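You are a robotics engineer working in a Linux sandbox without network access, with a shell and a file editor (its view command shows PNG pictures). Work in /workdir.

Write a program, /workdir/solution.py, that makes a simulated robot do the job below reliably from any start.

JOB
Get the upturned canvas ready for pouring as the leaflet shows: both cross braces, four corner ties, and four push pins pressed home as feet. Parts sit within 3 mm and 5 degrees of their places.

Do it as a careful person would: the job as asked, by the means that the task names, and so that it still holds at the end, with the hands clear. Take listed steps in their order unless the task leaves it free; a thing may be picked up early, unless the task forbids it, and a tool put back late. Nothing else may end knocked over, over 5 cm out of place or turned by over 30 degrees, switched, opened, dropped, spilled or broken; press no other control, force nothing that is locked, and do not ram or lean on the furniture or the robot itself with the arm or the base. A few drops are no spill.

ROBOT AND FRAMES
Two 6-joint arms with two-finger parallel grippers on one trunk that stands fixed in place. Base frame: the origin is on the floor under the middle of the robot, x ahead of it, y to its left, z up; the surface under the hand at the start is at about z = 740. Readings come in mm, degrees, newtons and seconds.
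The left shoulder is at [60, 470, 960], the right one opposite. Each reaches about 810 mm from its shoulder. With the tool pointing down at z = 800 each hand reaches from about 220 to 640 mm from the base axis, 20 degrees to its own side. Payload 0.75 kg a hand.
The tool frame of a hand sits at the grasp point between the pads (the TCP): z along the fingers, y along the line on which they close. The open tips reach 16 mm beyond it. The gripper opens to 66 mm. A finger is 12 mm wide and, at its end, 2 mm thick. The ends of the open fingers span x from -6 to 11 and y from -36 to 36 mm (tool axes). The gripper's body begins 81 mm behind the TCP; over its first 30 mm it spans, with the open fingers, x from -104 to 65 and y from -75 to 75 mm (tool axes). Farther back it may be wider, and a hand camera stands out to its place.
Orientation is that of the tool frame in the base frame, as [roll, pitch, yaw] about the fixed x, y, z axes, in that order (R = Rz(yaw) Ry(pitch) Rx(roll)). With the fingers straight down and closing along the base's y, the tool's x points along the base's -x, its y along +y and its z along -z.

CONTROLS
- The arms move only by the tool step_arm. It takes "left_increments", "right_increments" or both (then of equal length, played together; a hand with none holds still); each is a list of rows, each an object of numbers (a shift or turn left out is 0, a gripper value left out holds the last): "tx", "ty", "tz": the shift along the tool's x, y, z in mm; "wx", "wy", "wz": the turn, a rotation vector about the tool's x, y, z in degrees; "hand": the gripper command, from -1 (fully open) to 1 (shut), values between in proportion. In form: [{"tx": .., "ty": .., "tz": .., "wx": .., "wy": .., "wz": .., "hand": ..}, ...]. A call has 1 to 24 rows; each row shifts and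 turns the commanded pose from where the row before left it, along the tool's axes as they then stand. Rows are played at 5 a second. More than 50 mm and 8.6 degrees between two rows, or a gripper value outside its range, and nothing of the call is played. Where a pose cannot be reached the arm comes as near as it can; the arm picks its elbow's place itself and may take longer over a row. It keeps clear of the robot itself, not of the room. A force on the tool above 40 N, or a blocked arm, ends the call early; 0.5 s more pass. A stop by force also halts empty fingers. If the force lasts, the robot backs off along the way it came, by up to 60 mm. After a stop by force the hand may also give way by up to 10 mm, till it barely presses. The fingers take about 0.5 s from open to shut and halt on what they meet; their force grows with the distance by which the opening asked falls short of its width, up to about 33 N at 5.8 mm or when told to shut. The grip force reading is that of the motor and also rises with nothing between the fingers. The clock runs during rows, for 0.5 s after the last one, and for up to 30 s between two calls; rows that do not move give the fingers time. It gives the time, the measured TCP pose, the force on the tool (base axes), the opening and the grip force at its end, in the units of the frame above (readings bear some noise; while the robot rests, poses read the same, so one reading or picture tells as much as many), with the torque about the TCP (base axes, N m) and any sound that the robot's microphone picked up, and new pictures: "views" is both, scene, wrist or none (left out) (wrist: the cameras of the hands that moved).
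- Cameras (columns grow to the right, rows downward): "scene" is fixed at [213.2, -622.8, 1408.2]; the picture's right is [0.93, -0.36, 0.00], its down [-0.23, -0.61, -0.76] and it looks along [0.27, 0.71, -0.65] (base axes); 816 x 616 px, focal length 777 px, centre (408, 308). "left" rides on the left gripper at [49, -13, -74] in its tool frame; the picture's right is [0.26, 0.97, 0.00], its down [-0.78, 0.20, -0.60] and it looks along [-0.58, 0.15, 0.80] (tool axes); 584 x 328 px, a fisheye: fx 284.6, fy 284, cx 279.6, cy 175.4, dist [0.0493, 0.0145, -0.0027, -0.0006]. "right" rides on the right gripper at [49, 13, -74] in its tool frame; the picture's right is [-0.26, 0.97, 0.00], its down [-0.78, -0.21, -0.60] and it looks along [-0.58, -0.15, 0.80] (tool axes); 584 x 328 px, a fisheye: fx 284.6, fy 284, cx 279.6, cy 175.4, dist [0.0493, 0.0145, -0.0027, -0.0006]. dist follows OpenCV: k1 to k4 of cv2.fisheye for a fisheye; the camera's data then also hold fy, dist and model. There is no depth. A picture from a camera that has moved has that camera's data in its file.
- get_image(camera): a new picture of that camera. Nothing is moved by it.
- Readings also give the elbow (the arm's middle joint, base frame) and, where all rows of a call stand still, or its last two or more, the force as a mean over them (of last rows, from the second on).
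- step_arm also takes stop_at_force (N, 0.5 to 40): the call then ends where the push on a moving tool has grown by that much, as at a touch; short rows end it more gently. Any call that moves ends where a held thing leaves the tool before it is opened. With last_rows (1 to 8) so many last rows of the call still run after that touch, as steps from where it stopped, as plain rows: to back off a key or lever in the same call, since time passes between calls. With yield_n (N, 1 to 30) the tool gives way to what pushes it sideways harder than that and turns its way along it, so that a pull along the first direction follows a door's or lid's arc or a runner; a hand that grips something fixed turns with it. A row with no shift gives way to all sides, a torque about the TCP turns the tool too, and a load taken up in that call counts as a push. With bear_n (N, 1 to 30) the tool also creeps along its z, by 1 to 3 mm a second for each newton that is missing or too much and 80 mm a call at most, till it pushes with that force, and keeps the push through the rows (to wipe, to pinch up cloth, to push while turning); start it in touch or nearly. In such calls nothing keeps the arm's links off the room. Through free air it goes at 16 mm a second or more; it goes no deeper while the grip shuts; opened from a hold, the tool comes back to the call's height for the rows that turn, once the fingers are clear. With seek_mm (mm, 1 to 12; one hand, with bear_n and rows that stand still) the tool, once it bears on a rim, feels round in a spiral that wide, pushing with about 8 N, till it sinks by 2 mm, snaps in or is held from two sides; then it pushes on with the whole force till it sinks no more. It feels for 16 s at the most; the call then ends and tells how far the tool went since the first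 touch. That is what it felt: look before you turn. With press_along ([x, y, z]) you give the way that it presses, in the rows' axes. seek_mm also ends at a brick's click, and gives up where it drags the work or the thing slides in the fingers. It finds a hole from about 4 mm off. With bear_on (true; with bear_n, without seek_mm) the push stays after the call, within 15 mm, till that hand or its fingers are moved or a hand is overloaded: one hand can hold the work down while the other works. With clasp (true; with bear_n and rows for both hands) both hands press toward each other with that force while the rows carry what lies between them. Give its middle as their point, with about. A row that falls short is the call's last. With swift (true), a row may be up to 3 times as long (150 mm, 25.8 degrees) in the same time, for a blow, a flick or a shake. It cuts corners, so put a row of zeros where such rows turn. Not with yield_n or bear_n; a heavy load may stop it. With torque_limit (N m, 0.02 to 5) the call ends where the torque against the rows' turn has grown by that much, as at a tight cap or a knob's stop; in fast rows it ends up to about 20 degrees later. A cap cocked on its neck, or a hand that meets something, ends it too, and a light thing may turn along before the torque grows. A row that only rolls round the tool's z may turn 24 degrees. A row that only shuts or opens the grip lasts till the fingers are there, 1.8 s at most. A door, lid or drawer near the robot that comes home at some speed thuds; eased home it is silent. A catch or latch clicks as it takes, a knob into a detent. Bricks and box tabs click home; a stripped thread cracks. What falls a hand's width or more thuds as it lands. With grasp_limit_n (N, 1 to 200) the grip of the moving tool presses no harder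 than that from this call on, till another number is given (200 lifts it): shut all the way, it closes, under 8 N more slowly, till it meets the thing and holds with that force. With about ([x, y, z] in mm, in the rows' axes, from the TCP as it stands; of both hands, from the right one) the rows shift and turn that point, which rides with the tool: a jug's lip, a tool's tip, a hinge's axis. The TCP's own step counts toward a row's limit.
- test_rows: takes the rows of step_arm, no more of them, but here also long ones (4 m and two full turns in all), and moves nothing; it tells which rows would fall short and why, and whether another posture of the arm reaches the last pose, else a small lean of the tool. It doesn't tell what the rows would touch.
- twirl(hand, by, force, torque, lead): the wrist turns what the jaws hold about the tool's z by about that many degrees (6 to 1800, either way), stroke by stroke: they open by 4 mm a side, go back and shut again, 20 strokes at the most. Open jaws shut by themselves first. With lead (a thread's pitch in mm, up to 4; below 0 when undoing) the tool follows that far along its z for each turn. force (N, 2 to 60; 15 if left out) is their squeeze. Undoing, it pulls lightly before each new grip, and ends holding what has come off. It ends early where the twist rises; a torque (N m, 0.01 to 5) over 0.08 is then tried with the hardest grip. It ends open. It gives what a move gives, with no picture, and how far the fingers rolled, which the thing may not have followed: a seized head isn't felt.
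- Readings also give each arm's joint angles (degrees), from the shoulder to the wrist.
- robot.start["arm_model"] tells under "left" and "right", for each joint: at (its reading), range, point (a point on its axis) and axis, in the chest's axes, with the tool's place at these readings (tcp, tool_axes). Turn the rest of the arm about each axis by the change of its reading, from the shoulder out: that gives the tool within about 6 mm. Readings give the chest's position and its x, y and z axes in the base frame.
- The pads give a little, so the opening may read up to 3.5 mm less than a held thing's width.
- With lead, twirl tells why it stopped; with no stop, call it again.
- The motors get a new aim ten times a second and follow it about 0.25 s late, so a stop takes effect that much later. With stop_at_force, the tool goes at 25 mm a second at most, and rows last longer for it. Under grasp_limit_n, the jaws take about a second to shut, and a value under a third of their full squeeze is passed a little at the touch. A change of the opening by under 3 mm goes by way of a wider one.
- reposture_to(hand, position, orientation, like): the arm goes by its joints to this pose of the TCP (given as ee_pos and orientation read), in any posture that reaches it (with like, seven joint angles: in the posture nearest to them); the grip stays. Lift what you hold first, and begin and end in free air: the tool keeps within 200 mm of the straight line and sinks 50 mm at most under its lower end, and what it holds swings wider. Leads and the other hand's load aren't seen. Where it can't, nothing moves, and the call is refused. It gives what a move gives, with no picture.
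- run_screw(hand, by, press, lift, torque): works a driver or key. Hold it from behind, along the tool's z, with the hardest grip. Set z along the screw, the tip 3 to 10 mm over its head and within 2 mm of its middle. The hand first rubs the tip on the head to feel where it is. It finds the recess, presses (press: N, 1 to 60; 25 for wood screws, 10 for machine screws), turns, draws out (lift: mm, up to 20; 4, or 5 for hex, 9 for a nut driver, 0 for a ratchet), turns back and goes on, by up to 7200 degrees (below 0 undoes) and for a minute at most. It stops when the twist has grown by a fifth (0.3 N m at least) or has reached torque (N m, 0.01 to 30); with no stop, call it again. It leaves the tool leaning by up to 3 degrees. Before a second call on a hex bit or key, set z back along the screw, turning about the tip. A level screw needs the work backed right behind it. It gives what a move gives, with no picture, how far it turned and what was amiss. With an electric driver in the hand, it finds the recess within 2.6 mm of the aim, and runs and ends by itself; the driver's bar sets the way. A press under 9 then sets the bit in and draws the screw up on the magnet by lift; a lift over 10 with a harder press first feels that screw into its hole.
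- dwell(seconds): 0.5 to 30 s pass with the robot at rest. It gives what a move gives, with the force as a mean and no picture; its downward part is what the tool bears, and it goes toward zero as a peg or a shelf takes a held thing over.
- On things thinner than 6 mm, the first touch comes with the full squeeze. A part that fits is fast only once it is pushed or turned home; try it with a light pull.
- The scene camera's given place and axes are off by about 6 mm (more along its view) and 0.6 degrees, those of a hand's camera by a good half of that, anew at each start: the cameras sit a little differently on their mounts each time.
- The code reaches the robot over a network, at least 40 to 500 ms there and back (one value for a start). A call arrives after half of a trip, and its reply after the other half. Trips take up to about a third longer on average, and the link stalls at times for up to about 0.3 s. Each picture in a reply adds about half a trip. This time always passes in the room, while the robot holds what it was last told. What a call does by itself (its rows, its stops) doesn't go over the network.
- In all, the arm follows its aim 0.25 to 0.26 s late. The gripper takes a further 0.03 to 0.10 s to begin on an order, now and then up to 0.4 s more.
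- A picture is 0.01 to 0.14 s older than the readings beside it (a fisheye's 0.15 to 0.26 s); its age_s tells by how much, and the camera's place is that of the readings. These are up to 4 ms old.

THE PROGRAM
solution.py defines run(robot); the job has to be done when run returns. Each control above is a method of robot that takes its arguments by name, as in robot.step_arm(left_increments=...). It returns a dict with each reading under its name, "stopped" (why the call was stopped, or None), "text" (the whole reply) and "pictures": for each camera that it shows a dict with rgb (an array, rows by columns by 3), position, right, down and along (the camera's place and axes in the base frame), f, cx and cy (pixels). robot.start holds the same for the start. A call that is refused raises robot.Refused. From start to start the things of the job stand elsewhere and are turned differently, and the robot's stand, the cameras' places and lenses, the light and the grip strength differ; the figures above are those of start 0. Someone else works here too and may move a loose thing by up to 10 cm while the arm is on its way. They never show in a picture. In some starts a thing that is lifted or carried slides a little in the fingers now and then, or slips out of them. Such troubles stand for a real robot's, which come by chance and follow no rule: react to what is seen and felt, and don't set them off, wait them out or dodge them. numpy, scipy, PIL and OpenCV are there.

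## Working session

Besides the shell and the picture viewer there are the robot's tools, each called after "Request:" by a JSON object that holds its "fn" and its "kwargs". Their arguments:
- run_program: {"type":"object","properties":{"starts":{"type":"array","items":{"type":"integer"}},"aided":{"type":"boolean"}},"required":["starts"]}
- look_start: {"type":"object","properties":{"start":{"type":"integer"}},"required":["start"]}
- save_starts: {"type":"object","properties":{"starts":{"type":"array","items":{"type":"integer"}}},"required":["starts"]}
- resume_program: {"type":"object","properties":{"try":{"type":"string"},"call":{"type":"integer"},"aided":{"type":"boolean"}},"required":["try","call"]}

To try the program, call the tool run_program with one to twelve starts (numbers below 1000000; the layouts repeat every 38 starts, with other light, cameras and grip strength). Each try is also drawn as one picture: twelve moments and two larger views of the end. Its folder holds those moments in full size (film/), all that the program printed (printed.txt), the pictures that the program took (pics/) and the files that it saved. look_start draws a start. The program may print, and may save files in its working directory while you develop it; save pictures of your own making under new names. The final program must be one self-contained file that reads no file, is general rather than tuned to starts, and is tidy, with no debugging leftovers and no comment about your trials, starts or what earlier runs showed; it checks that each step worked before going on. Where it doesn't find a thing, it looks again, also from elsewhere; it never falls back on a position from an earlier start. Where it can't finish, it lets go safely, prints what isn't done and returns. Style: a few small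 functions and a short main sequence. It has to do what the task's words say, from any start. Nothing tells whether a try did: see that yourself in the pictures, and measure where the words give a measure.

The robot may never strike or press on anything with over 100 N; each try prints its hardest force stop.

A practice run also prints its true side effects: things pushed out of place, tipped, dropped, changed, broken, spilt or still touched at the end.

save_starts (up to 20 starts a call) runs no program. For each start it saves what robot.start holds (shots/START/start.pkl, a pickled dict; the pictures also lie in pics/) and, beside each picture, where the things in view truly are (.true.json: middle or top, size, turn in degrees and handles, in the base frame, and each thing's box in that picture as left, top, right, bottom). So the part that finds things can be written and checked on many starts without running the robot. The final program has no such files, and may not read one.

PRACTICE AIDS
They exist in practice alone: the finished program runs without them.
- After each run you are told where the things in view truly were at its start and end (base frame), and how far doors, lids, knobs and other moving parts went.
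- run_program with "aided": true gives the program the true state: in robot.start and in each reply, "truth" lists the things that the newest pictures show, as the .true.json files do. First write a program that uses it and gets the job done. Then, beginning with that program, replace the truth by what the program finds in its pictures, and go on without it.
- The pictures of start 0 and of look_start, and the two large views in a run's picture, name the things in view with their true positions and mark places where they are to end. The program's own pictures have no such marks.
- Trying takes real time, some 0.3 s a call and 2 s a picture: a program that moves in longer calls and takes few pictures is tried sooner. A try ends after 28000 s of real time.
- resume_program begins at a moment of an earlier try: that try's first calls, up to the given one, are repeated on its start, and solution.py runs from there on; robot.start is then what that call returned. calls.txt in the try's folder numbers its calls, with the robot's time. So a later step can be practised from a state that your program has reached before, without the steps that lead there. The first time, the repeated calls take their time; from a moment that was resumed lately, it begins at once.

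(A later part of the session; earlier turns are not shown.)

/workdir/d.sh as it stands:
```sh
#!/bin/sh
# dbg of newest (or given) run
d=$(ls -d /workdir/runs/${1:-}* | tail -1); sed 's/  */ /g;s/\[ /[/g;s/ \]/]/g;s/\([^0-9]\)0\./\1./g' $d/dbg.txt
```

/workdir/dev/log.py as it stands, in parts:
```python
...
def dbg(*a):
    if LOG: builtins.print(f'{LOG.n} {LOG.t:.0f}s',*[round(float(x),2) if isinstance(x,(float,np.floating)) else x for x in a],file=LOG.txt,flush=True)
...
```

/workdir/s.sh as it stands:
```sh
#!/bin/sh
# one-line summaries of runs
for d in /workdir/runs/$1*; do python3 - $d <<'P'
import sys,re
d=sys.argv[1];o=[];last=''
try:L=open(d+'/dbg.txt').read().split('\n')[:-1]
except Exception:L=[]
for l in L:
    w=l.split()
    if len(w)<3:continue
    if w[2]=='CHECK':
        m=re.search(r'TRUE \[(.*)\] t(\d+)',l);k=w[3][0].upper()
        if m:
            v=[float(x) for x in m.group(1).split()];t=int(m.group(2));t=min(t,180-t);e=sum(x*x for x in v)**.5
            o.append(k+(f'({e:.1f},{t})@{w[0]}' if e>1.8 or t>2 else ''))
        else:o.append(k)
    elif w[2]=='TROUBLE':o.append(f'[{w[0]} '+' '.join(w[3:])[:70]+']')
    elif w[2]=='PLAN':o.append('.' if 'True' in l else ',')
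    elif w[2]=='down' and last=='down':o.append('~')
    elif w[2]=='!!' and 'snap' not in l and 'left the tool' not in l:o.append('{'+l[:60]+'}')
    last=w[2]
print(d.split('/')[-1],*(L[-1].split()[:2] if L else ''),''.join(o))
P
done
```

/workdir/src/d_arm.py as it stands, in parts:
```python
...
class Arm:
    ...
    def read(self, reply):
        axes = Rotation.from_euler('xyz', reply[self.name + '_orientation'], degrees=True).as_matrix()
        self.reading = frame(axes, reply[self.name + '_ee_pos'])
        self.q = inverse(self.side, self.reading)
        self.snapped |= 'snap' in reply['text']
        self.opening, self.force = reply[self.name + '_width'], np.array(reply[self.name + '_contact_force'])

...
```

Request:
{"fn": "run_program", "kwargs": {"starts": [60,61,67,71,72,101,94,82,64,79,65,87], "aided": true}}

```text
start 60: the program ran to its end; ended at 1055 s after 636 calls; force stops 0; side effects: none; picture: runs/041_start60/film.png
truly, at the start (base frame, mm): upturned canvas middle [385.0, -48.0, 759.0], turned -90.0 degrees; cross brace middle [385.0, 98.0, 751.0], turned 180.0 degrees; cross brace middle [385.0, 146.0, 751.0], turned 180.0 degrees; corner tie middle [273.0, -229.0, 750.0], turned 129.0 degrees; corner tie middle [359.0, -246.0, 750.0], turned -92.0 degrees; corner tie middle [403.0, -241.0, 750.0], turned 81.0 degrees; corner tie middle [463.0, -246.0, 750.0], turned -94.0 degrees; red push pin middle [533.0, 154.0, 749.0], turned 158.0 degrees; red push pin middle [578.0, 251.0, 749.0], turned 52.0 degrees; red push pin middle [509.0, 260.0, 749.0], turned -99.0 degrees; red push pin middle [501.0, 243.0, 749.0], turned -106.0 degrees; prep board middle [385.0, -48.0, 748.0], turned -90.0 degrees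; leaflet middle [643.0, -48.0, 873.0], turned -90.0 degrees; yellow t-shirt middle [362.0, 330.0, 763.0], its own corners (two of the hem, then the upper outer ends) [[271.0, 339.0, 742.0], [320.0, 261.0, 755.0], [387.0, 229.0, 751.0], [360.0, 437.0, 741.0]], the middle of its top edge [453.0, 266.0, 754.0], 24% lying open; purple t-shirt middle [349.0, -447.0, 761.0], its own corners (two of the hem, then the upper outer ends) [[306.0, -455.0, 745.0], [292.0, -428.0, 742.0], [335.0, -492.0, 741.0], [292.0, -374.0, 741.0]], the middle of its top edge [388.0, -458.0, 746.0], 27% lying open
truly, at the end (base frame, mm): upturned canvas middle [385.0, -49.0, 759.0], turned -90.0 degrees; cross brace middle [385.0, -49.0, 760.0], turned 89.0 degrees; cross brace middle [385.0, -49.0, 760.0], turned 0.0 degrees; corner tie middle [320.0, 17.0, 769.0], turned -135.0 degrees; corner tie middle [451.0, 16.0, 769.0], turned -45.0 degrees; corner tie middle [318.0, -115.0, 769.0], turned 135.0 degrees; corner tie middle [451.0, -115.0, 769.0], turned -135.0 degrees; red push pin middle [292.0, -141.0, 775.0], turned -160.0 degrees; red push pin middle [477.0, 42.0, 775.0], turned -128.0 degrees; red push pin middle [293.0, 43.0, 775.0], turned 179.0 degrees; red push pin middle [476.0, -142.0, 775.0], turned -104.0 degrees; purple t-shirt middle [349.0, -447.0, 761.0], its own corners (two of the hem, then the upper outer ends) [[306.0, -455.0, 745.0], [292.0, -428.0, 742.0], [335.0, -492.0, 741.0], [292.0, -374.0, 741.0]], the middle of its top edge [388.0, -458.0, 746.0], 27% lying open; teal paint jar middle [300.0, -650.0, 772.0], turned -100.0 degrees; yellow t-shirt middle [362.0, 330.0, 763.0], its own corners (two of the hem, then the upper outer ends) [[271.0, 339.0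, 742.0], [320.0, 261.0, 755.0], [387.0, 229.0, 751.0], [360.0, 437.0, 741.0]], the middle of its top edge [453.0, 266.0, 754.0], 24% lying open; pink paint jar middle [375.0, -715.0, 772.0], turned -87.0 degrees; gold paint jar middle [285.0, -735.0, 772.0], turned -83.0 degrees
Both braces, four ties and four pins are in place.

start 61: the program ran to its end; ended at 1306 s after 812 calls; force stops 0; side effects: none; picture: runs/041_start61/film.png
truly, at the start (base frame, mm): upturned canvas middle [519.0, -40.0, 759.0], turned 1.0 degrees; cross brace middle [485.0, 98.0, 751.0], turned -180.0 degrees; cross brace middle [485.0, 146.0, 751.0], turned -180.0 degrees; corner tie middle [388.0, -188.0, 750.0], turned -7.0 degrees; corner tie middle [351.0, -94.0, 750.0], turned -88.0 degrees; corner tie middle [511.0, -246.0, 750.0], turned -89.0 degrees; corner tie middle [380.0, -267.0, 750.0], turned -107.0 degrees; red push pin middle [332.0, 122.0, 749.0], turned 70.0 degrees; red push pin middle [459.0, 196.0, 767.0], turned 90.0 degrees; red push pin middle [629.0, 146.0, 749.0], turned -3.0 degrees; red push pin middle [598.0, 287.0, 749.0], turned -80.0 degrees; yellow t-shirt middle [462.0, 330.0, 763.0], its own corners (two of the hem, then the upper outer ends) [[371.0, 339.0, 742.0], [420.0, 261.0, 755.0], [487.0, 229.0, 751.0], [460.0, 437.0, 741.0]], the middle of its top edge [553.0, 266.0, 754.0], 24% lying open; prep board middle [485.0, -48.0, 748.0], turned -90.0 degrees
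truly, at the end (base frame, mm): upturned canvas middle [519.0, -41.0, 759.0], turned 0.0 degrees; cross brace middle [519.0, -42.0, 760.0], turned 89.0 degrees; cross brace middle [519.0, -42.0, 760.0], turned 179.0 degrees; corner tie middle [453.0, 25.0, 769.0], turned -135.0 degrees; corner tie middle [585.0, 24.0, 769.0], turned -45.0 degrees; corner tie middle [452.0, -107.0, 769.0], turned 135.0 degrees; corner tie middle [584.0, -108.0, 769.0], turned 44.0 degrees; red push pin middle [427.0, 51.0, 775.0], turned -135.0 degrees; red push pin middle [611.0, 50.0, 775.0], turned 23.0 degrees; red push pin middle [426.0, -133.0, 775.0], turned 45.0 degrees; red push pin middle [610.0, -134.0, 775.0], turned 146.0 degrees; teal paint jar middle [400.0, -650.0, 772.0], turned -100.0 degrees; purple t-shirt middle [449.0, -447.0, 761.0], its own corners (two of the hem, then the upper outer ends) [[406.0, -455.0, 745.0], [392.0, -428.0, 742.0], [435.0, -492.0, 741.0], [392.0, -374.0, 741.0]], the middle of its top edge [488.0, -458.0, 746.0], 27% lying open; gold paint jar middle [385.0, -735.0, 772.0], turned -83.0 degrees; yellow t-shirt middle [462.0, 330.0, 763.0], its own corners (two of the hem, then the upper outer ends) [[371.0, 339.0, 742.0], [420.0, 261.0, 755.0], [487.0, 229.0, 751.0], [460.0, 437.0, 741.0]], the middle of its top edge [553.0, 266.0, 754.0], 24% lying open; pink paint jar middle [475.0, -715.0, 772.0], turned -87.0 degrees
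Both braces, four ties and four pins are in place.

start 67: the program ran to its end; ended at 1138 s after 655 calls; force stops 0; side effects: none; picture: runs/041_start67/film.png
truly, at the start (base frame, mm): upturned canvas middle [385.0, -48.0, 759.0], turned -90.0 degrees; cross brace middle [385.0, 98.0, 751.0], turned -180.0 degrees; cross brace middle [385.0, 146.0, 751.0], turned -180.0 degrees; corner tie middle [294.0, -229.0, 750.0], turned 57.0 degrees; corner tie middle [359.0, -246.0, 750.0], turned -92.0 degrees; corner tie middle [411.0, -246.0, 750.0], turned -89.0 degrees; corner tie middle [500.0, -247.0, 750.0], turned 121.0 degrees; red push pin middle [260.0, 194.0, 755.0], turned -1.0 degrees; red push pin middle [583.0, 257.0, 749.0], turned 56.0 degrees; red push pin middle [537.0, 106.0, 749.0], turned 1.0 degrees; red push pin middle [519.0, 270.0, 749.0], turned -80.0 degrees; prep board middle [385.0, -48.0, 748.0], turned -90.0 degrees; leaflet middle [643.0, -48.0, 873.0], turned -90.0 degrees; yellow t-shirt middle [362.0, 330.0, 763.0], its own corners (two of the hem, then the upper outer ends) [[271.0, 339.0, 742.0], [320.0, 261.0, 755.0], [387.0, 229.0, 751.0], [360.0, 437.0, 741.0]], the middle of its top edge [453.0, 266.0, 754.0], 24% lying open; purple t-shirt middle [349.0, -447.0, 761.0], its own corners (two of the hem, then the upper outer ends) [[306.0, -455.0, 745.0], [292.0, -428.0, 742.0], [335.0, -492.0, 741.0], [292.0, -374.0, 741.0]], the middle of its top edge [388.0, -458.0, 746.0], 27% lying open
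truly, at the end (base frame, mm): upturned canvas middle [387.0, -50.0, 759.0], turned -90.0 degrees; cross brace middle [387.0, -50.0, 760.0], turned 90.0 degrees; cross brace middle [387.0, -50.0, 760.0], turned 180.0 degrees; corner tie middle [321.0, -116.0, 769.0], turned 135.0 degrees; corner tie middle [321.0, 16.0, 769.0], turned 45.0 degrees; corner tie middle [452.0, 16.0, 769.0], turned 135.0 degrees; corner tie middle [453.0, -116.0, 769.0], turned 45.0 degrees; red push pin middle [295.0, -142.0, 775.0], turned 106.0 degrees; red push pin middle [295.0, 42.0, 775.0], turned -180.0 degrees; red push pin middle [479.0, 42.0, 775.0], turned 89.0 degrees; red push pin middle [479.0, -142.0, 775.0], turned 63.0 degrees; purple t-shirt middle [349.0, -447.0, 761.0], its own corners (two of the hem, then the upper outer ends) [[306.0, -455.0, 745.0], [292.0, -428.0, 742.0], [335.0, -492.0, 741.0], [292.0, -374.0, 741.0]], the middle of its top edge [388.0, -458.0, 746.0], 27% lying open; teal paint jar middle [300.0, -650.0, 772.0], turned -100.0 degrees; yellow t-shirt middle [362.0, 330.0, 763.0], its own corners (two of the hem, then the upper outer ends) [[271.0, 339.0, 742.0], [320.0, 261.0, 755.0], [387.0, 229.0, 751.0], [360.0, 437.0, 741.0]], the middle of its top edge [453.0, 266.0, 754.0], 24% lying open; pink paint jar middle [375.0, -715.0, 772.0], turned -87.0 degrees; gold paint jar middle [285.0, -735.0, 772.0], turned -83.0 degrees
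Both braces, four ties and four pins are in place.

start 71: the program ran to its end; ended at 1346 s after 781 calls; force stops 0; side effects: none; picture: runs/041_start71/film.png
truly, at the start (base frame, mm): upturned canvas middle [435.0, 2.0, 759.0], turned -90.0 degrees; cross brace middle [411.0, 161.0, 751.0], turned 0.0 degrees; cross brace middle [435.0, 196.0, 751.0], turned 180.0 degrees; corner tie middle [357.0, -196.0, 750.0], turned -87.0 degrees; corner tie middle [409.0, -196.0, 750.0], turned -92.0 degrees; corner tie middle [461.0, -196.0, 750.0], turned -89.0 degrees; corner tie middle [531.0, -192.0, 750.0], turned -67.0 degrees; red push pin middle [288.0, 183.0, 749.0], turned 110.0 degrees; red push pin middle [409.0, 246.0, 767.0], turned 90.0 degrees; red push pin middle [324.0, 240.0, 758.0], turned -25.0 degrees; red push pin middle [586.0, 123.0, 753.0], turned -73.0 degrees; prep board middle [435.0, 2.0, 748.0], turned -90.0 degrees; yellow t-shirt middle [412.0, 380.0, 763.0], its own corners (two of the hem, then the upper outer ends) [[321.0, 389.0, 742.0], [370.0, 311.0, 755.0], [437.0, 279.0, 751.0], [410.0, 487.0, 741.0]], the middle of its top edge [503.0, 316.0, 754.0], 24% lying open; leaflet middle [693.0, 2.0, 873.0], turned -90.0 degrees
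truly, at the end (base frame, mm): upturned canvas middle [438.0, 2.0, 759.0], turned -90.0 degrees; cross brace middle [438.0, 2.0, 760.0], turned 90.0 degrees; cross brace middle [438.0, 2.0, 760.0], turned 180.0 degrees; corner tie middle [504.0, -64.0, 769.0], turned 45.0 degrees; corner tie middle [372.0, 68.0, 769.0], turned 45.0 degrees; corner tie middle [504.0, 67.0, 769.0], turned -45.0 degrees; corner tie middle [372.0, -63.0, 769.0], turned -45.0 degrees; red push pin middle [345.0, -89.0, 775.0], turned -75.0 degrees; red push pin middle [530.0, -90.0, 775.0], turned -171.0 degrees; red push pin middle [347.0, 94.0, 775.0], turned 25.0 degrees; red push pin middle [531.0, 94.0, 775.0], turned -135.0 degrees; teal paint jar middle [350.0, -600.0, 772.0], turned -100.0 degrees; purple t-shirt middle [399.0, -397.0, 761.0], its own corners (two of the hem, then the upper outer ends) [[356.0, -405.0, 745.0], [342.0, -378.0, 742.0], [385.0, -442.0, 741.0], [342.0, -324.0, 741.0]], the middle of its top edge [438.0, -408.0, 746.0], 27% lying open; gold paint jar middle [335.0, -685.0, 772.0], turned -83.0 degrees; yellow t-shirt middle [412.0, 380.0, 763.0], its own corners (two of the hem, then the upper outer ends) [[321.0, 389.0, 742.0], [370.0, 311.0, 755.0], [437.0, 279.0, 751.0], [410.0, 487.0, 741.0]], the middle of its top edge [503.0, 316.0, 754.0], 24% lying open; pink paint jar middle [425.0, -665.0, 772.0], turned -87.0 degrees
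truly, parts that move: brown carton left wall turns from 90 (shut) to 0 (open) degrees: 2 at the start, 2 to 2 on the way, 2 at the end
Both braces, four ties and four pins are in place.

start 72: the program ran to its end; ended at 965 s after 567 calls; force stops 0; side effects: none; picture: runs/041_start72/film.png
truly, at the start (base frame, mm): upturned canvas middle [435.0, 102.0, 759.0], turned -90.0 degrees; cross brace middle [435.0, 248.0, 751.0], turned 180.0 degrees; cross brace middle [435.0, 296.0, 751.0], turned 180.0 degrees; corner tie middle [357.0, -96.0, 750.0], turned -87.0 degrees; corner tie middle [409.0, -96.0, 750.0], turned -92.0 degrees; corner tie middle [461.0, -96.0, 750.0], turned -89.0 degrees; corner tie middle [513.0, -96.0, 750.0], turned -94.0 degrees; red push pin middle [612.0, 467.0, 749.0], turned -81.0 degrees; red push pin middle [277.0, 243.0, 749.0], turned 131.0 degrees; red push pin middle [281.0, 329.0, 749.0], turned -12.0 degrees; red push pin middle [562.0, 132.0, 759.0], turned -65.0 degrees; yellow t-shirt middle [412.0, 480.0, 763.0], its own corners (two of the hem, then the upper outer ends) [[321.0, 489.0, 742.0], [370.0, 411.0, 755.0], [437.0, 379.0, 751.0], [410.0, 587.0, 741.0]], the middle of its top edge [503.0, 416.0, 754.0], 24% lying open; prep board middle [435.0, 102.0, 748.0], turned -90.0 degrees; purple t-shirt middle [399.0, -297.0, 761.0], its own corners (two of the hem, then the upper outer ends) [[356.0, -305.0, 745.0], [342.0, -278.0, 742.0], [385.0, -342.0, 741.0], [342.0, -224.0, 741.0]], the middle of its top edge [438.0, -308.0, 746.0], 27% lying open; leaflet middle [698.0, 82.0, 873.0], turned -91.0 degrees; folded teal t-shirt middle [650.0, -279.0, 770.0], turned -89.0 degrees
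truly, at the end (base frame, mm): upturned canvas middle [438.0, 99.0, 759.0], turned -91.0 degrees; cross brace middle [438.0, 99.0, 760.0], turned 89.0 degrees; cross brace middle [438.0, 100.0, 760.0], turned 179.0 degrees; corner tie middle [505.0, 164.0, 769.0], turned -46.0 degrees; corner tie middle [503.0, 33.0, 769.0], turned -136.0 degrees; corner tie middle [372.0, 35.0, 769.0], turned -46.0 degrees; corner tie middle [373.0, 167.0, 769.0], turned -136.0 degrees; red push pin middle [345.0, 9.0, 775.0], turned 130.0 degrees; red push pin middle [529.0, 6.0, 775.0], turned 57.0 degrees; red push pin middle [348.0, 193.0, 775.0], turned 69.0 degrees; red push pin middle [532.0, 190.0, 775.0], turned 172.0 degrees; teal paint jar middle [350.0, -500.0, 772.0], turned -100.0 degrees; gold paint jar middle [335.0, -585.0, 772.0], turned -83.0 degrees; yellow t-shirt middle [412.0, 480.0, 763.0], its own corners (two of the hem, then the upper outer ends) [[321.0, 489.0, 742.0], [370.0, 411.0, 755.0], [437.0, 379.0, 751.0], [410.0, 587.0, 741.0]], the middle of its top edge [503.0, 416.0, 754.0], 24% lying open; pink paint jar middle [425.0, -565.0, 772.0], turned -87.0 degrees; purple t-shirt middle [399.0, -297.0, 761.0], its own corners (two of the hem, then the upper outer ends) [[356.0, -305.0, 745.0], [342.0, -278.0, 742.0], [385.0, -342.0, 741.0], [342.0, -224.0, 741.0]], the middle of its top edge [438.0, -308.0, 746.0], 27% lying open
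truly, parts that move: brown carton left top flap turns from 90 (shut) to 0 (open) degrees: 0 at the start, 0 to 0 on the way, 0 at the end
Both braces, four ties and four pins are in place.

start 101: the program ran to its end; ended at 2197 s after 1034 calls; force stops 0; side effects: none; picture: runs/041_start101/film.png
truly, at the start (base frame, mm): upturned canvas middle [485.0, -48.0, 759.0], turned -90.0 degrees; cross brace middle [485.0, 98.0, 751.0], turned -180.0 degrees; cross brace middle [485.0, 146.0, 751.0], turned -180.0 degrees; corner tie middle [407.0, -246.0, 750.0], turned -87.0 degrees; corner tie middle [361.0, -259.0, 750.0], turned 85.0 degrees; corner tie middle [511.0, -246.0, 750.0], turned -89.0 degrees; corner tie middle [596.0, -244.0, 750.0], turned 89.0 degrees; red push pin middle [359.0, 163.0, 755.0], turned 9.0 degrees; red push pin middle [338.0, -55.0, 749.0], turned 6.0 degrees; red push pin middle [636.0, 49.0, 749.0], turned 7.0 degrees; red push pin middle [362.0, 211.0, 755.0], turned -103.0 degrees; purple t-shirt middle [449.0, -447.0, 761.0], its own corners (two of the hem, then the upper outer ends) [[406.0, -455.0, 745.0], [392.0, -428.0, 742.0], [435.0, -492.0, 741.0], [392.0, -374.0, 741.0]], the middle of its top edge [488.0, -458.0, 746.0], 27% lying open; prep board middle [485.0, -48.0, 748.0], turned -90.0 degrees; leaflet middle [743.0, -76.0, 873.0], turned -90.0 degrees; folded teal t-shirt middle [700.0, -429.0, 770.0], turned -89.0 degrees; yellow t-shirt middle [462.0, 330.0, 763.0], its own corners (two of the hem, then the upper outer ends) [[371.0, 339.0, 742.0], [420.0, 261.0, 755.0], [487.0, 229.0, 751.0], [460.0, 437.0, 741.0]], the middle of its top edge [553.0, 266.0, 754.0], 24% lying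 open
truly, at the end (base frame, mm): upturned canvas middle [487.0, -49.0, 759.0], turned -90.0 degrees; cross brace middle [487.0, -49.0, 760.0], turned 90.0 degrees; cross brace middle [487.0, -49.0, 760.0], turned 180.0 degrees; corner tie middle [553.0, -115.0, 769.0], turned 45.0 degrees; corner tie middle [553.0, 17.0, 769.0], turned 135.0 degrees; corner tie middle [421.0, 18.0, 769.0], turned -135.0 degrees; corner tie middle [421.0, -114.0, 769.0], turned 135.0 degrees; red push pin middle [579.0, -141.0, 775.0], turned 7.0 degrees; red push pin middle [395.0, 43.0, 775.0], turned -66.0 degrees; red push pin middle [636.0, 49.0, 749.0], turned 7.0 degrees; red push pin middle [579.0, 43.0, 775.0], turned -101.0 degrees; teal paint jar middle [400.0, -650.0, 772.0], turned -100.0 degrees; purple t-shirt middle [449.0, -447.0, 761.0], its own corners (two of the hem, then the upper outer ends) [[406.0, -455.0, 745.0], [392.0, -428.0, 742.0], [435.0, -492.0, 741.0], [392.0, -374.0, 741.0]], the middle of its top edge [488.0, -458.0, 746.0], 27% lying open; yellow t-shirt middle [462.0, 330.0, 763.0], its own corners (two of the hem, then the upper outer ends) [[371.0, 339.0, 742.0], [420.0, 261.0, 755.0], [487.0, 229.0, 751.0], [460.0, 437.0, 741.0]], the middle of its top edge [553.0, 266.0, 754.0], 24% lying open; gold paint jar middle [385.0, -735.0, 772.0], turned -83.0 degrees; pink paint jar middle [475.0, -715.0, 772.0], turned -87.0 degrees
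Not fitted: pin
What went wrong: a pin is no longer where it was seen; no pin can be reached

start 94: the program ran to its end; ended at 2029 s after 1029 calls; force stops 0; side effects: none; picture: runs/041_start94/film.png
truly, at the start (base frame, mm): upturned canvas middle [385.0, -48.0, 759.0], turned -90.0 degrees; cross brace middle [385.0, 98.0, 751.0], turned 180.0 degrees; cross brace middle [385.0, 146.0, 751.0], turned 180.0 degrees; corner tie middle [307.0, -246.0, 750.0], turned -87.0 degrees; corner tie middle [359.0, -246.0, 750.0], turned -92.0 degrees; corner tie middle [411.0, -246.0, 750.0], turned -89.0 degrees; corner tie middle [463.0, -246.0, 750.0], turned -94.0 degrees; red push pin middle [226.0, 36.0, 749.0], turned 11.0 degrees; red push pin middle [485.0, 261.0, 749.0], turned 76.0 degrees; red push pin middle [235.0, 157.0, 749.0], turned 77.0 degrees; red push pin middle [533.0, 132.0, 749.0], turned 149.0 degrees; prep board middle [385.0, -48.0, 748.0], turned -90.0 degrees; yellow t-shirt middle [362.0, 330.0, 763.0], its own corners (two of the hem, then the upper outer ends) [[271.0, 339.0, 742.0], [320.0, 261.0, 755.0], [387.0, 229.0, 751.0], [360.0, 437.0, 741.0]], the middle of its top edge [453.0, 266.0, 754.0], 24% lying open; leaflet middle [642.0, -3.0, 873.0], turned -92.0 degrees; purple t-shirt middle [349.0, -447.0, 761.0], its own corners (two of the hem, then the upper outer ends) [[306.0, -455.0, 745.0], [292.0, -428.0, 742.0], [335.0, -492.0, 741.0], [292.0, -374.0, 741.0]], the middle of its top edge [388.0, -458.0, 746.0], 27% lying open
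truly, at the end (base frame, mm): upturned canvas middle [387.0, -50.0, 759.0], turned -90.0 degrees; cross brace middle [387.0, -50.0, 760.0], turned -90.0 degrees; cross brace middle [387.0, -50.0, 760.0], turned -180.0 degrees; corner tie middle [322.0, -116.0, 769.0], turned 135.0 degrees; corner tie middle [452.0, 16.0, 769.0], turned -45.0 degrees; corner tie middle [453.0, -115.0, 769.0], turned -135.0 degrees; corner tie middle [320.0, 16.0, 769.0], turned 45.0 degrees; red push pin middle [294.0, 42.0, 775.0], turned -162.0 degrees; red push pin middle [478.0, 43.0, 775.0], turned -115.0 degrees; red push pin middle [295.0, -142.0, 775.0], turned 134.0 degrees; purple t-shirt middle [349.0, -447.0, 761.0], its own corners (two of the hem, then the upper outer ends) [[306.0, -455.0, 745.0], [292.0, -428.0, 742.0], [335.0, -492.0, 741.0], [292.0, -374.0, 741.0]], the middle of its top edge [388.0, -458.0, 746.0], 27% lying open; teal paint jar middle [300.0, -650.0, 772.0], turned -100.0 degrees; yellow t-shirt middle [362.0, 330.0, 763.0], its own corners (two of the hem, then the upper outer ends) [[271.0, 339.0, 742.0], [320.0, 261.0, 755.0], [387.0, 229.0, 751.0], [360.0, 437.0, 741.0]], the middle of its top edge [453.0, 266.0, 754.0], 24% lying open; pink paint jar middle [375.0, -715.0, 772.0], turned -87.0 degrees; gold paint jar middle [285.0, -735.0, 772.0], turned -83.0 degrees; shipping label middle [520.0, -670.0, 815.0], turned -90.0 degrees
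Both braces, four ties and four pins are in place.

start 82: the program ran to its end; ended at 1335 s after 765 calls; force stops 0; side effects: none; picture: runs/041_start82/film.png
truly, at the start (base frame, mm): upturned canvas middle [408.0, 0.0, 759.0], turned 88.0 degrees; cross brace middle [435.0, 148.0, 751.0], turned 180.0 degrees; cross brace middle [435.0, 196.0, 751.0], turned 180.0 degrees; corner tie middle [303.0, -196.0, 750.0], turned -113.0 degrees; corner tie middle [409.0, -196.0, 750.0], turned -92.0 degrees; corner tie middle [461.0, -196.0, 750.0], turned -89.0 degrees; corner tie middle [513.0, -196.0, 750.0], turned -94.0 degrees; red push pin middle [674.0, 277.0, 749.0], turned -56.0 degrees; red push pin middle [581.0, 79.0, 749.0], turned 170.0 degrees; red push pin middle [560.0, 291.0, 749.0], turned -117.0 degrees; red push pin middle [589.0, 329.0, 749.0], turned -109.0 degrees; prep board middle [435.0, 2.0, 748.0], turned -90.0 degrees; purple t-shirt middle [399.0, -397.0, 761.0], its own corners (two of the hem, then the upper outer ends) [[356.0, -405.0, 745.0], [342.0, -378.0, 742.0], [385.0, -442.0, 741.0], [342.0, -324.0, 741.0]], the middle of its top edge [438.0, -408.0, 746.0], 27% lying open; leaflet middle [699.0, -26.0, 873.0], turned -90.0 degrees; yellow t-shirt middle [412.0, 380.0, 763.0], its own corners (two of the hem, then the upper outer ends) [[321.0, 389.0, 742.0], [370.0, 311.0, 755.0], [437.0, 279.0, 751.0], [410.0, 487.0, 741.0]], the middle of its top edge [503.0, 316.0, 754.0], 24% lying open
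truly, at the end (base frame, mm): upturned canvas middle [410.0, 2.0, 759.0], turned 87.0 degrees; cross brace middle [410.0, 2.0, 760.0], turned 87.0 degrees; cross brace middle [410.0, 2.0, 760.0], turned 177.0 degrees; corner tie middle [342.0, -60.0, 769.0], turned 132.0 degrees; corner tie middle [348.0, 71.0, 769.0], turned 43.0 degrees; corner tie middle [473.0, -67.0, 769.0], turned -138.0 degrees; corner tie middle [479.0, 65.0, 769.0], turned 132.0 degrees; red push pin middle [314.0, -85.0, 775.0], turned -112.0 degrees; red push pin middle [506.0, 90.0, 775.0], turned -47.0 degrees; red push pin middle [323.0, 98.0, 775.0], turned -53.0 degrees; red push pin middle [498.0, -94.0, 775.0], turned 111.0 degrees; teal paint jar middle [350.0, -600.0, 772.0], turned -100.0 degrees; purple t-shirt middle [399.0, -397.0, 761.0], its own corners (two of the hem, then the upper outer ends) [[356.0, -405.0, 745.0], [342.0, -378.0, 742.0], [385.0, -442.0, 741.0], [342.0, -324.0, 741.0]], the middle of its top edge [438.0, -408.0, 746.0], 27% lying open; gold paint jar middle [335.0, -685.0, 772.0], turned -83.0 degrees; yellow t-shirt middle [412.0, 380.0, 763.0], its own corners (two of the hem, then the upper outer ends) [[321.0, 389.0, 742.0], [370.0, 311.0, 755.0], [437.0, 279.0, 751.0], [410.0, 487.0, 741.0]], the middle of its top edge [503.0, 316.0, 754.0], 24% lying open; pink paint jar middle [425.0, -665.0, 772.0], turned -87.0 degrees
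Both braces, four ties and four pins are in place.

start 64: the program ran to its end; ended at 1208 s after 742 calls; force stops 0; side effects: none; picture: runs/041_start64/film.png
truly, at the start (base frame, mm): upturned canvas middle [485.0, -48.0, 759.0], turned -90.0 degrees; cross brace middle [485.0, 98.0, 751.0], turned 180.0 degrees; cross brace middle [485.0, 146.0, 751.0], turned 180.0 degrees; corner tie middle [381.0, -229.0, 750.0], turned -102.0 degrees; corner tie middle [451.0, -261.0, 750.0], turned 95.0 degrees; corner tie middle [511.0, -246.0, 750.0], turned -89.0 degrees; corner tie middle [583.0, -228.0, 750.0], turned 103.0 degrees; red push pin middle [407.0, 196.0, 767.0], turned 90.0 degrees; red push pin middle [333.0, 190.0, 749.0], turned 49.0 degrees; red push pin middle [579.0, 333.0, 749.0], turned 82.0 degrees; red push pin middle [337.0, 108.0, 749.0], turned -63.0 degrees; prep board middle [485.0, -48.0, 748.0], turned -90.0 degrees; yellow t-shirt middle [462.0, 330.0, 763.0], its own corners (two of the hem, then the upper outer ends) [[371.0, 339.0, 742.0], [420.0, 261.0, 755.0], [487.0, 229.0, 751.0], [460.0, 437.0, 741.0]], the middle of its top edge [553.0, 266.0, 754.0], 24% lying open; purple t-shirt middle [449.0, -447.0, 761.0], its own corners (two of the hem, then the upper outer ends) [[406.0, -455.0, 745.0], [392.0, -428.0, 742.0], [435.0, -492.0, 741.0], [392.0, -374.0, 741.0]], the middle of its top edge [488.0, -458.0, 746.0], 27% lying open
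truly, at the end (base frame, mm): upturned canvas middle [489.0, -52.0, 759.0], turned -90.0 degrees; cross brace middle [489.0, -52.0, 760.0], turned 90.0 degrees; cross brace middle [489.0, -52.0, 760.0], turned 1.0 degrees; corner tie middle [423.0, -118.0, 769.0], turned 136.0 degrees; corner tie middle [554.0, 15.0, 769.0], turned -44.0 degrees; corner tie middle [422.0, 14.0, 769.0], turned 46.0 degrees; corner tie middle [555.0, -117.0, 769.0], turned 45.0 degrees; red push pin middle [580.0, 41.0, 775.0], turned 7.0 degrees; red push pin middle [398.0, -144.0, 775.0], turned -147.0 degrees; red push pin middle [581.0, -143.0, 775.0], turned 102.0 degrees; teal paint jar middle [400.0, -650.0, 772.0], turned -100.0 degrees; purple t-shirt middle [449.0, -447.0, 761.0], its own corners (two of the hem, then the upper outer ends) [[406.0, -455.0, 745.0], [392.0, -428.0, 742.0], [435.0, -492.0, 741.0], [392.0, -374.0, 741.0]], the middle of its top edge [488.0, -458.0, 746.0], 27% lying open; gold paint jar middle [385.0, -735.0, 772.0], turned -83.0 degrees; yellow t-shirt middle [462.0, 330.0, 763.0], its own corners (two of the hem, then the upper outer ends) [[371.0, 339.0, 742.0], [420.0, 261.0, 755.0], [487.0, 229.0, 751.0], [460.0, 437.0, 741.0]], the middle of its top edge [553.0, 266.0, 754.0], 24% lying open; pink paint jar middle [475.0, -715.0, 772.0], turned -87.0 degrees; shipping label middle [620.0, -670.0, 815.0], turned -90.0 degrees
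truly, parts that move: brown carton left bottom flap turns from 90 (shut) to 0 (open) degrees: 0 at the start, 0 to 0 on the way, 0 at the end
Both braces, four ties and four pins are in place.

start 79: the program ran to its end; ended at 1723 s after 987 calls; force stops 0; side effects: none; picture: runs/041_start79/film.png
truly, at the start (base frame, mm): upturned canvas middle [385.0, -48.0, 759.0], turned -90.0 degrees; cross brace middle [385.0, 98.0, 751.0], turned -180.0 degrees; cross brace middle [385.0, 146.0, 751.0], turned -180.0 degrees; corner tie middle [280.0, -223.0, 750.0], turned 79.0 degrees; corner tie middle [340.0, -267.0, 750.0], turned 110.0 degrees; corner tie middle [411.0, -246.0, 750.0], turned -89.0 degrees; corner tie middle [463.0, -246.0, 750.0], turned -94.0 degrees; red push pin middle [221.0, -40.0, 749.0], turned 122.0 degrees; red push pin middle [603.0, 259.0, 749.0], turned -52.0 degrees; red push pin middle [517.0, -15.0, 758.0], turned 125.0 degrees; red push pin middle [542.0, 197.0, 749.0], turned -119.0 degrees; prep board middle [385.0, -48.0, 748.0], turned -90.0 degrees; yellow t-shirt middle [362.0, 330.0, 763.0], its own corners (two of the hem, then the upper outer ends) [[271.0, 339.0, 742.0], [320.0, 261.0, 755.0], [387.0, 229.0, 751.0], [360.0, 437.0, 741.0]], the middle of its top edge [453.0, 266.0, 754.0], 24% lying open; leaflet middle [650.0, -61.0, 873.0], turned -90.0 degrees; purple t-shirt middle [349.0, -447.0, 761.0], its own corners (two of the hem, then the upper outer ends) [[306.0, -455.0, 745.0], [292.0, -428.0, 742.0], [335.0, -492.0, 741.0], [292.0, -374.0, 741.0]], the middle of its top edge [388.0, -458.0, 746.0], 27% lying open
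truly, at the end (base frame, mm): upturned canvas middle [387.0, -48.0, 759.0], turned -90.0 degrees; cross brace middle [387.0, -48.0, 760.0], turned 90.0 degrees; cross brace middle [387.0, -48.0, 760.0], turned 0.0 degrees; corner tie middle [321.0, -114.0, 769.0], turned -45.0 degrees; corner tie middle [321.0, 18.0, 769.0], turned -134.0 degrees; corner tie middle [453.0, -114.0, 769.0], turned -135.0 degrees; corner tie middle [453.0, 18.0, 769.0], turned -45.0 degrees; red push pin middle [478.0, 45.0, 775.0], turned -118.0 degrees; red push pin middle [479.0, -139.0, 775.0], turned 52.0 degrees; red push pin middle [295.0, 43.0, 775.0], turned 69.0 degrees; red push pin middle [295.0, -141.0, 775.0], turned 109.0 degrees; purple t-shirt middle [349.0, -447.0, 761.0], its own corners (two of the hem, then the upper outer ends) [[306.0, -455.0, 745.0], [292.0, -428.0, 742.0], [335.0, -492.0, 741.0], [292.0, -374.0, 741.0]], the middle of its top edge [388.0, -458.0, 746.0], 27% lying open; teal paint jar middle [300.0, -650.0, 772.0], turned -100.0 degrees; yellow t-shirt middle [362.0, 330.0, 763.0], its own corners (two of the hem, then the upper outer ends) [[271.0, 339.0, 742.0], [320.0, 261.0, 755.0], [387.0, 229.0, 751.0], [360.0, 437.0, 741.0]], the middle of its top edge [453.0, 266.0, 754.0], 24% lying open; pink paint jar middle [375.0, -715.0, 772.0], turned -87.0 degrees; gold paint jar middle [285.0, -735.0, 772.0], turned -83.0 degrees
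Both braces, four ties and four pins are in place.

start 65: the program ran to its end; ended at 1548 s after 837 calls; force stops 0; side effects: none; picture: runs/041_start65/film.png
truly, at the start (base frame, mm): upturned canvas middle [502.0, -51.0, 759.0], turned -82.0 degrees; cross brace middle [485.0, 98.0, 751.0], turned -180.0 degrees; cross brace middle [485.0, 146.0, 751.0], turned -180.0 degrees; corner tie middle [377.0, -303.0, 750.0], turned -178.0 degrees; corner tie middle [459.0, -246.0, 750.0], turned -92.0 degrees; corner tie middle [511.0, -246.0, 750.0], turned -89.0 degrees; corner tie middle [563.0, -246.0, 750.0], turned -94.0 degrees; red push pin middle [331.0, 218.0, 749.0], turned 16.0 degrees; red push pin middle [676.0, 228.0, 749.0], turned -105.0 degrees; red push pin middle [359.0, 113.0, 755.0], turned -179.0 degrees; red push pin middle [604.0, 240.0, 749.0], turned -19.0 degrees; yellow t-shirt middle [462.0, 330.0, 763.0], its own corners (two of the hem, then the upper outer ends) [[371.0, 339.0, 742.0], [420.0, 261.0, 755.0], [487.0, 230.0, 751.0], [460.0, 437.0, 741.0]], the middle of its top edge [553.0, 266.0, 754.0], 24% lying open; prep board middle [485.0, -48.0, 748.0], turned -90.0 degrees; purple t-shirt middle [450.0, -447.0, 761.0], its own corners (two of the hem, then the upper outer ends) [[407.0, -455.0, 745.0], [392.0, -428.0, 742.0], [436.0, -492.0, 741.0], [392.0, -373.0, 741.0]], the middle of its top edge [488.0, -458.0, 746.0], 27% lying open
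truly, at the end (base frame, mm): upturned canvas middle [502.0, -53.0, 759.0], turned -82.0 degrees; cross brace middle [502.0, -52.0, 760.0], turned 98.0 degrees; cross brace middle [502.0, -52.0, 760.0], turned -172.0 degrees; corner tie middle [446.0, -126.0, 769.0], turned 143.0 degrees; corner tie middle [576.0, -109.0, 769.0], turned -128.0 degrees; corner tie middle [428.0, 4.0, 769.0], turned -127.0 degrees; corner tie middle [559.0, 22.0, 769.0], turned 142.0 degrees; red push pin middle [606.0, -132.0, 775.0], turned 47.0 degrees; red push pin middle [399.0, 26.0, 775.0], turned -32.0 degrees; red push pin middle [581.0, 51.0, 775.0], turned -93.0 degrees; red push pin middle [423.0, -156.0, 775.0], turned -2.0 degrees; teal paint jar middle [400.0, -650.0, 772.0], turned -100.0 degrees; purple t-shirt middle [450.0, -447.0, 761.0], its own corners (two of the hem, then the upper outer ends) [[407.0, -455.0, 745.0], [392.0, -428.0, 742.0], [436.0, -492.0, 741.0], [392.0, -373.0, 741.0]], the middle of its top edge [488.0, -458.0, 746.0], 27% lying open; gold paint jar middle [385.0, -735.0, 772.0], turned -83.0 degrees; yellow t-shirt middle [462.0, 330.0, 763.0], its own corners (two of the hem, then the upper outer ends) [[371.0, 339.0, 742.0], [420.0, 261.0, 755.0], [487.0, 230.0, 751.0], [460.0, 437.0, 741.0]], the middle of its top edge [553.0, 266.0, 754.0], 24% lying open; pink paint jar middle [475.0, -715.0, 772.0], turned -87.0 degrees
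Both braces, four ties and four pins are in place.

start 87: the program ran to its end; ended at 1318 s after 732 calls; force stops 0; side effects: none; picture: runs/041_start87/film.png
truly, at the start (base frame, mm): upturned canvas middle [435.0, 2.0, 759.0], turned -90.0 degrees; cross brace middle [435.0, 148.0, 751.0], turned -180.0 degrees; cross brace middle [435.0, 196.0, 751.0], turned -180.0 degrees; corner tie middle [375.0, -174.0, 750.0], turned -117.0 degrees; corner tie middle [429.0, -210.0, 750.0], turned 89.0 degrees; corner tie middle [523.0, -201.0, 750.0], turned -15.0 degrees; corner tie middle [309.0, -170.0, 750.0], turned 85.0 degrees; red push pin middle [547.0, 217.0, 755.0], turned 115.0 degrees; red push pin middle [288.0, 155.0, 749.0], turned 104.0 degrees; red push pin middle [616.0, 253.0, 749.0], turned 108.0 degrees; red push pin middle [373.0, 248.0, 767.0], turned 117.0 degrees; yellow t-shirt middle [412.0, 380.0, 763.0], its own corners (two of the hem, then the upper outer ends) [[321.0, 389.0, 742.0], [370.0, 311.0, 755.0], [437.0, 279.0, 751.0], [410.0, 487.0, 741.0]], the middle of its top edge [503.0, 316.0, 754.0], 24% lying open; prep board middle [435.0, 2.0, 748.0], turned -90.0 degrees; purple t-shirt middle [399.0, -397.0, 761.0], its own corners (two of the hem, then the upper outer ends) [[356.0, -405.0, 745.0], [342.0, -378.0, 742.0], [385.0, -442.0, 741.0], [342.0, -324.0, 741.0]], the middle of its top edge [438.0, -408.0, 746.0], 27% lying open; leaflet middle [693.0, 2.0, 873.0], turned -90.0 degrees
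truly, at the end (base frame, mm): upturned canvas middle [434.0, 1.0, 759.0], turned -90.0 degrees; cross brace middle [434.0, 1.0, 760.0], turned 90.0 degrees; cross brace middle [434.0, 1.0, 760.0], turned 1.0 degrees; corner tie middle [369.0, -66.0, 769.0], turned -45.0 degrees; corner tie middle [501.0, -64.0, 769.0], turned 46.0 degrees; corner tie middle [368.0, 66.0, 769.0], turned 45.0 degrees; corner tie middle [499.0, 68.0, 769.0], turned 135.0 degrees; red push pin middle [343.0, -92.0, 775.0], turned 118.0 degrees; red push pin middle [525.0, 94.0, 775.0], turned -141.0 degrees; red push pin middle [527.0, -90.0, 775.0], turned -169.0 degrees; teal paint jar middle [350.0, -600.0, 772.0], turned -100.0 degrees; purple t-shirt middle [399.0, -397.0, 761.0], its own corners (two of the hem, then the upper outer ends) [[356.0, -405.0, 745.0], [342.0, -378.0, 742.0], [385.0, -442.0, 741.0], [342.0, -324.0, 741.0]], the middle of its top edge [438.0, -408.0, 746.0], 27% lying open; gold paint jar middle [335.0, -685.0, 772.0], turned -83.0 degrees; yellow t-shirt middle [412.0, 380.0, 763.0], its own corners (two of the hem, then the upper outer ends) [[321.0, 389.0, 742.0], [370.0, 311.0, 755.0], [437.0, 279.0, 751.0], [410.0, 487.0, 741.0]], the middle of its top edge [503.0, 316.0, 754.0], 24% lying open; pink paint jar middle [425.0, -665.0, 772.0], turned -87.0 degrees; shipping label middle [570.0, -620.0, 815.0], turned -90.0 degrees
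truly, parts that move: brown carton left wall turns from 90 (shut) to 0 (open) degrees: 2 at the start, 2 to 2 on the way, 2 at the end; brown carton left bottom flap turns from 90 (shut) to 0 (open) degrees: 0 at the start, 0 to 0 on the way, 0 at the end
Both braces, four ties and four pins are in place.
```

```bash
cd /workdir && ./s.sh 041 | sed 's/\(\[[0-9]* no pin can be reached\]\)\+/[NOREACH..]/'; ./d.sh 041_start101 | awk '$1>=335 && $1<520' | grep -E "PLAN|TROUBLE|shut|sight| pin \[|leaflet|board" | cut -c1-120 | head -30; ./d.sh 041_start101 | grep -E "leaflet|board| cal " | head -5
```

```text
041_start101 1033 2173s ..L,.U,.T.T.T.T..P,,.P,,.....,[669 a pin is no longer where it was seen]..P[NOREACH..]
041_start60 635 1052s ..L..U,.T.T.T.T,,.P,,.P,,.P,,.P
041_start61 811 1302s .L.U.T.T.T.T..P(3.3,1)@505P,,.P(2.2,1)@648....P,,..P
041_start64 741 1204s ..L,[105 the upper brace is no longer where it was seen],..U,.T.T.T.T....P..P,,.P,,.P
041_start65 836 1544s ...L,.U,.T(1.9,0)@251.T.T.T,,.P,,.P,,.P,,......,,.P
041_start67 654 1134s .L..[106 the upper brace is no longer where it was seen].U,.T.T.T.T,,.P,,.P,,.P,,.P
041_start71 780 1341s ..L.U,.T.T.T.T,,.P,,.P....[581 the pin sits badly in the fingers].[613 a pin is no longer where it was seen]..P[NOREACH..],,.P
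041_start72 566 960s .L.U.T.T.T.T,.P,,.P..P,,.P
041_start79 986 1720s ..L....U(6.4,3)@215[215 the upper brace is not in its place].U,.T.T.[387 the tie is no longer where it was seen].T.T.,,.P,.P,[650 a pin is no longer where it was seen],[683 a pin is no longer where it was seen]....[787 the pin sits badly in the fingers]....P(1.4,3)@911,,.P
041_start82 764 1328s .L.U,.T.T.T(1.9,0)@352.T,,...P,,.P,,..P,,...P
041_start87 731 1312s .L.U,.T.T.T.T....P..P,,.P,,...P
041_start94 1028 2025s .[73 stopped in row 1 (left hand): the held thing left the tool; the comman].L.U,.T.T.T.T,,.P,,.P,,.[618 the pin sits badly in the fingers]..,,.P,,[785 stopped in row 4 (left hand): the held thing left the tool; the comman],,[843 stopped in row 5 (left hand): the held thing left the tool; the comman],,[894 stopped in row 5 (left hand): the held thing left the tool; the comman].,.,.P
340 540s PLAN tie right True 2.19 [514.86 -240.86 749.06] [422.01 21.4 768.38] 15.97 15.95
342 546s sight tie 151 1.0 [.02 -.03 .93 .69 .35 -.01]
345 549s sight tie 160 1.0 [-.36 .06 -.12 .21 -.02 .02]
351 555s shut 18.9 20.0
383 594s PLAN tie right True 2.28 [600.19 -238.27 748.5] [421.23 -110.24 768.46] 15.89 15.93
385 598s sight tie 160 1.0 [.07 -.61 1.8 -2.33 1.44 -.03]
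388 601s sight tie 160 1.0 [.32 -.09 -.8 1.23 -1.01 .06]
392 605s shut 18.9 20.0
428 647s PLAN pin left True 5.25 [365.15 215.94 752.65] [579.59 48.42 779.25] 41.45 50.01
433 671s pin [364.71 215.58 752.84] [.98 -.17 .02] [.89 .78] 190 [2.39 1.18]
433 671s PLAN pin left True 4.76 [364.71 215.58 752.84] [579.59 48.42 779.25] 38.65 50.01
435 685s sight pin 79 .86 [1.14 -.47 .86 -.49 -1.69 .]
437 686s sight pin 66 .79 [-1.66 .25 -.18 -.42 -.89 -.]
442 692s shut 13.1 18
480 756s PLAN pin left False 10.33 [357.87 172.97 752.69] [380.57 98.15 754.5] 15.02 .0
484 786s pin [357.84 172.45 753.15] [-.17 .99 -.01] [.61 .58] 202 [1.39 .87]
486 791s pin [357.72 172.29 753.4] [-.17 .99 -.02] [.73 .59] 280 [2.27 .89]
486 791s PLAN pin left False 9.3 [357.72 172.29 753.4] [380.57 98.15 754.5] 13.81 15.0
488 814s sight pin 102 1.0 [-.4 -.83 .31 -.34 .13 -.]
490 816s sight pin 98 1.0 [1.14 .24 -.73 .06 .55 .]
497 823s shut 11.5 18
510 842s PLAN pin right True 1.43 [380.12 99.32 754.5] [580.3 -135.57 778.33] 40.0 49.91
513 861s sight pin 76 .97 [-.05 -5.4 .7 -.31 -.52 .]
517 866s sight pin 54 .92 [-.31 -.04 .02 -.18 .21 .]
38 93s cal [486.82 -42.27 764. . . .44] 1.64 18
38 93s board .48 [488. -38.] .5
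38 93s leaflet .64 [654.31 -72.55 740.]
59 136s board .58 [488. -40.] 1.0
59 136s leaflet .61 [648.57 -71.2 740.]
```

```bash
cd /workdir && ./d.sh 041_start94 | awk '$1>=760 && $1<975' | grep -E "PLAN|TROUBLE|shut|held| at " | cut -c1-120; python3 - <<'E'
import glob,re,numpy as np
for d in sorted(glob.glob('runs/041*')):
    L=open(d+'/dbg.txt').read().split('\n')
    for i,l in enumerate(L):
        w=l.split()
        if len(w)<3:continue
        if w[2]=='PLAN':last=l
        if w[2]=='shut' and w[-1] in('29.0','36'):print(d[9:],w[0],re.sub(r'\s+',' ',last.split('False')[-1].split(']')[0]),'lean',last.split()[-2],w[-1],'->',re.sub(r'\s+',' ',L[i+1])[9:70])
E
```

```text
760 1380s PLAN pin left False 29.06 [536.9 139.76 748.8] [353. 133. 754.5] 20.09 20.0
765 1418s PLAN pin left False 25.8 [537.58 139.49 748.5] [353. 133. 754.5] 30.0 20.0
774 1458s at [.37 -.46 -.32 -.2] [.5 .2 .1]
775 1461s shut 30.7 36
776 1463s !! ['stopped in row 4 (left hand): the held thing left the tool; the commanded pose is now the measured one']
778 1465s held .0 48 .5 [9.25 5.36 -.46 .07 -11.91 .01]
785 1475s TROUBLE stopped in row 4 (left hand): the held thing left the tool; the commanded pose is now the measured one
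815 1530s PLAN pin left False 15.43 [534.29 135.74 748.83] [351.47 130.69 754.5] 15.02 20.0
820 1558s PLAN pin left False 15.93 [535.34 135.67 748.5] [351.47 130.69 754.5] 15.0 20.0
831 1586s at [-.15 .35 1.38 -.05] [-.7 .7 1.6]
832 1588s !! ['stopped in row 5 (left hand): the held thing left the tool; the commanded pose is now the measured one']
834 1591s held 28.9 93 .97 [1.11 .42 -3.51 -.16 -2.47 -.]
843 1601s TROUBLE stopped in row 5 (left hand): the held thing left the tool; the commanded pose is now the measured one
870 1655s PLAN pin left False 18.68 [534.87 135.76 748.77] [351.47 130.69 754.5] 15.0 20.0
875 1696s PLAN pin left False 18.79 [535.59 135.49 748.5] [351.47 130.69 754.5] 15.0 20.0
885 1731s at [.82 -.8 .6 .01] [-2.6 2.3 .6]
886 1734s shut 37.4 36
887 1736s !! ['stopped in row 5 (left hand): the held thing left the tool; the commanded pose is now the measured one']
889 1738s held 28.5 94 1.0 [6.65 -.53 .2 -.74 -.39 .]
894 1745s TROUBLE stopped in row 5 (left hand): the held thing left the tool; the commanded pose is now the measured one
921 1796s PLAN pin left True 14.39 [530.76 138.4 753.11] [298.49 -139.01 778.5] 18.69 50.0
926 1835s PLAN pin left False 22.21 [535.04 135.91 748.5] [353. 133. 754.5] 30.0 20.0
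935 1869s at [.44 -.12 1.34 .32] [-.2 -1.5 .4]
936 1873s shut 38.1 36
938 1875s held 37.7 92 1.0 [-1.15 -2.12 3.26 3.56 1.32 -.05]
941 1883s held 37.4 92 1.0 [-.93 .51 -.56 3.78 1.86 -.03]
948 1892s PLAN pin right True 1.54 [351.85 134.11 754.5] [298.49 -139.01 778.5] 40.0 50.0
951 1902s PLAN pin left False 10.09 [350.19 134.65 754.45] [303.31 -46.94 772.5] 12.6 12.0
964 1936s at [.45 -.81 .52 .18] [-1.2 1.5 1.5]
965 1938s shut 12.9 18
967 1940s held 12.9 89 .93 [-.84 .16 -2.48 .09 -4.95 .02]
969 1944s held 12.9 91 .95 [.11 -.03 -.02 .56 1.67 .]
start60 433  14.46 [495.72 247.51 748.5  lean 30.16 36 -> held 29.3 86 0.9 [ 0.75 -1.43 -0.34 -1.38 -4.35 -0.04]
start60 579  15.67 [534.56 162.01 748.5  lean 15.29 36 -> held 37.6 94 0.98 [-0.4 1.63 5.06 -0.59 -1.67 -0.02]
start61 743  16.16 [629.74 153.11 748.5  lean 30.0 36 ->  held 37.7 91 0.97 [-0.21 1.46 4.14 0.42 -1.96 -0. ]
start67 382  14.52 [543.32 112. 748.5  lean 30.0 36 -> held 28.5 95 0.99 [ 0.57 0.88 -0.35 -0.01 -0.7 -0. ]
start82 409  16.17 [591.39 78.54 748.5  lean 30.01 36 -> held 37.5 93 0.99 [-1.59 -0.81 4.14 -0.15 -0.27 -0. ]
start82 658  16.6 [688.25 274.31 748.78 lean 45.01 36 ->  held 37.8 83 0.86 [-0.96 -1.71 3.09 1.39 -0.97 -0.02]
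start87 644  16.73 [543.93 216.35 753.94 lean 0.58 36 ->  held 37.6 89 0.93 [ 0.04 -0.98 4.81 -0.56 -0.07 -0.01]
start94 775  25.8 [537.58 139.49 748.5  lean 30.0 36 ->  !! ['stopped in row 4 (left hand): the held thing left the t
start94 886  18.79 [535.59 135.49 748.5  lean 15.0 36 ->  !! ['stopped in row 5 (left hand): the held thing left the t
start94 936  22.21 [535.04 135.91 748.5  lean 30.0 36 ->  held 37.7 92 1.0 [-1.15 -2.12 3.26 3.56 1.32 -0.05]
```

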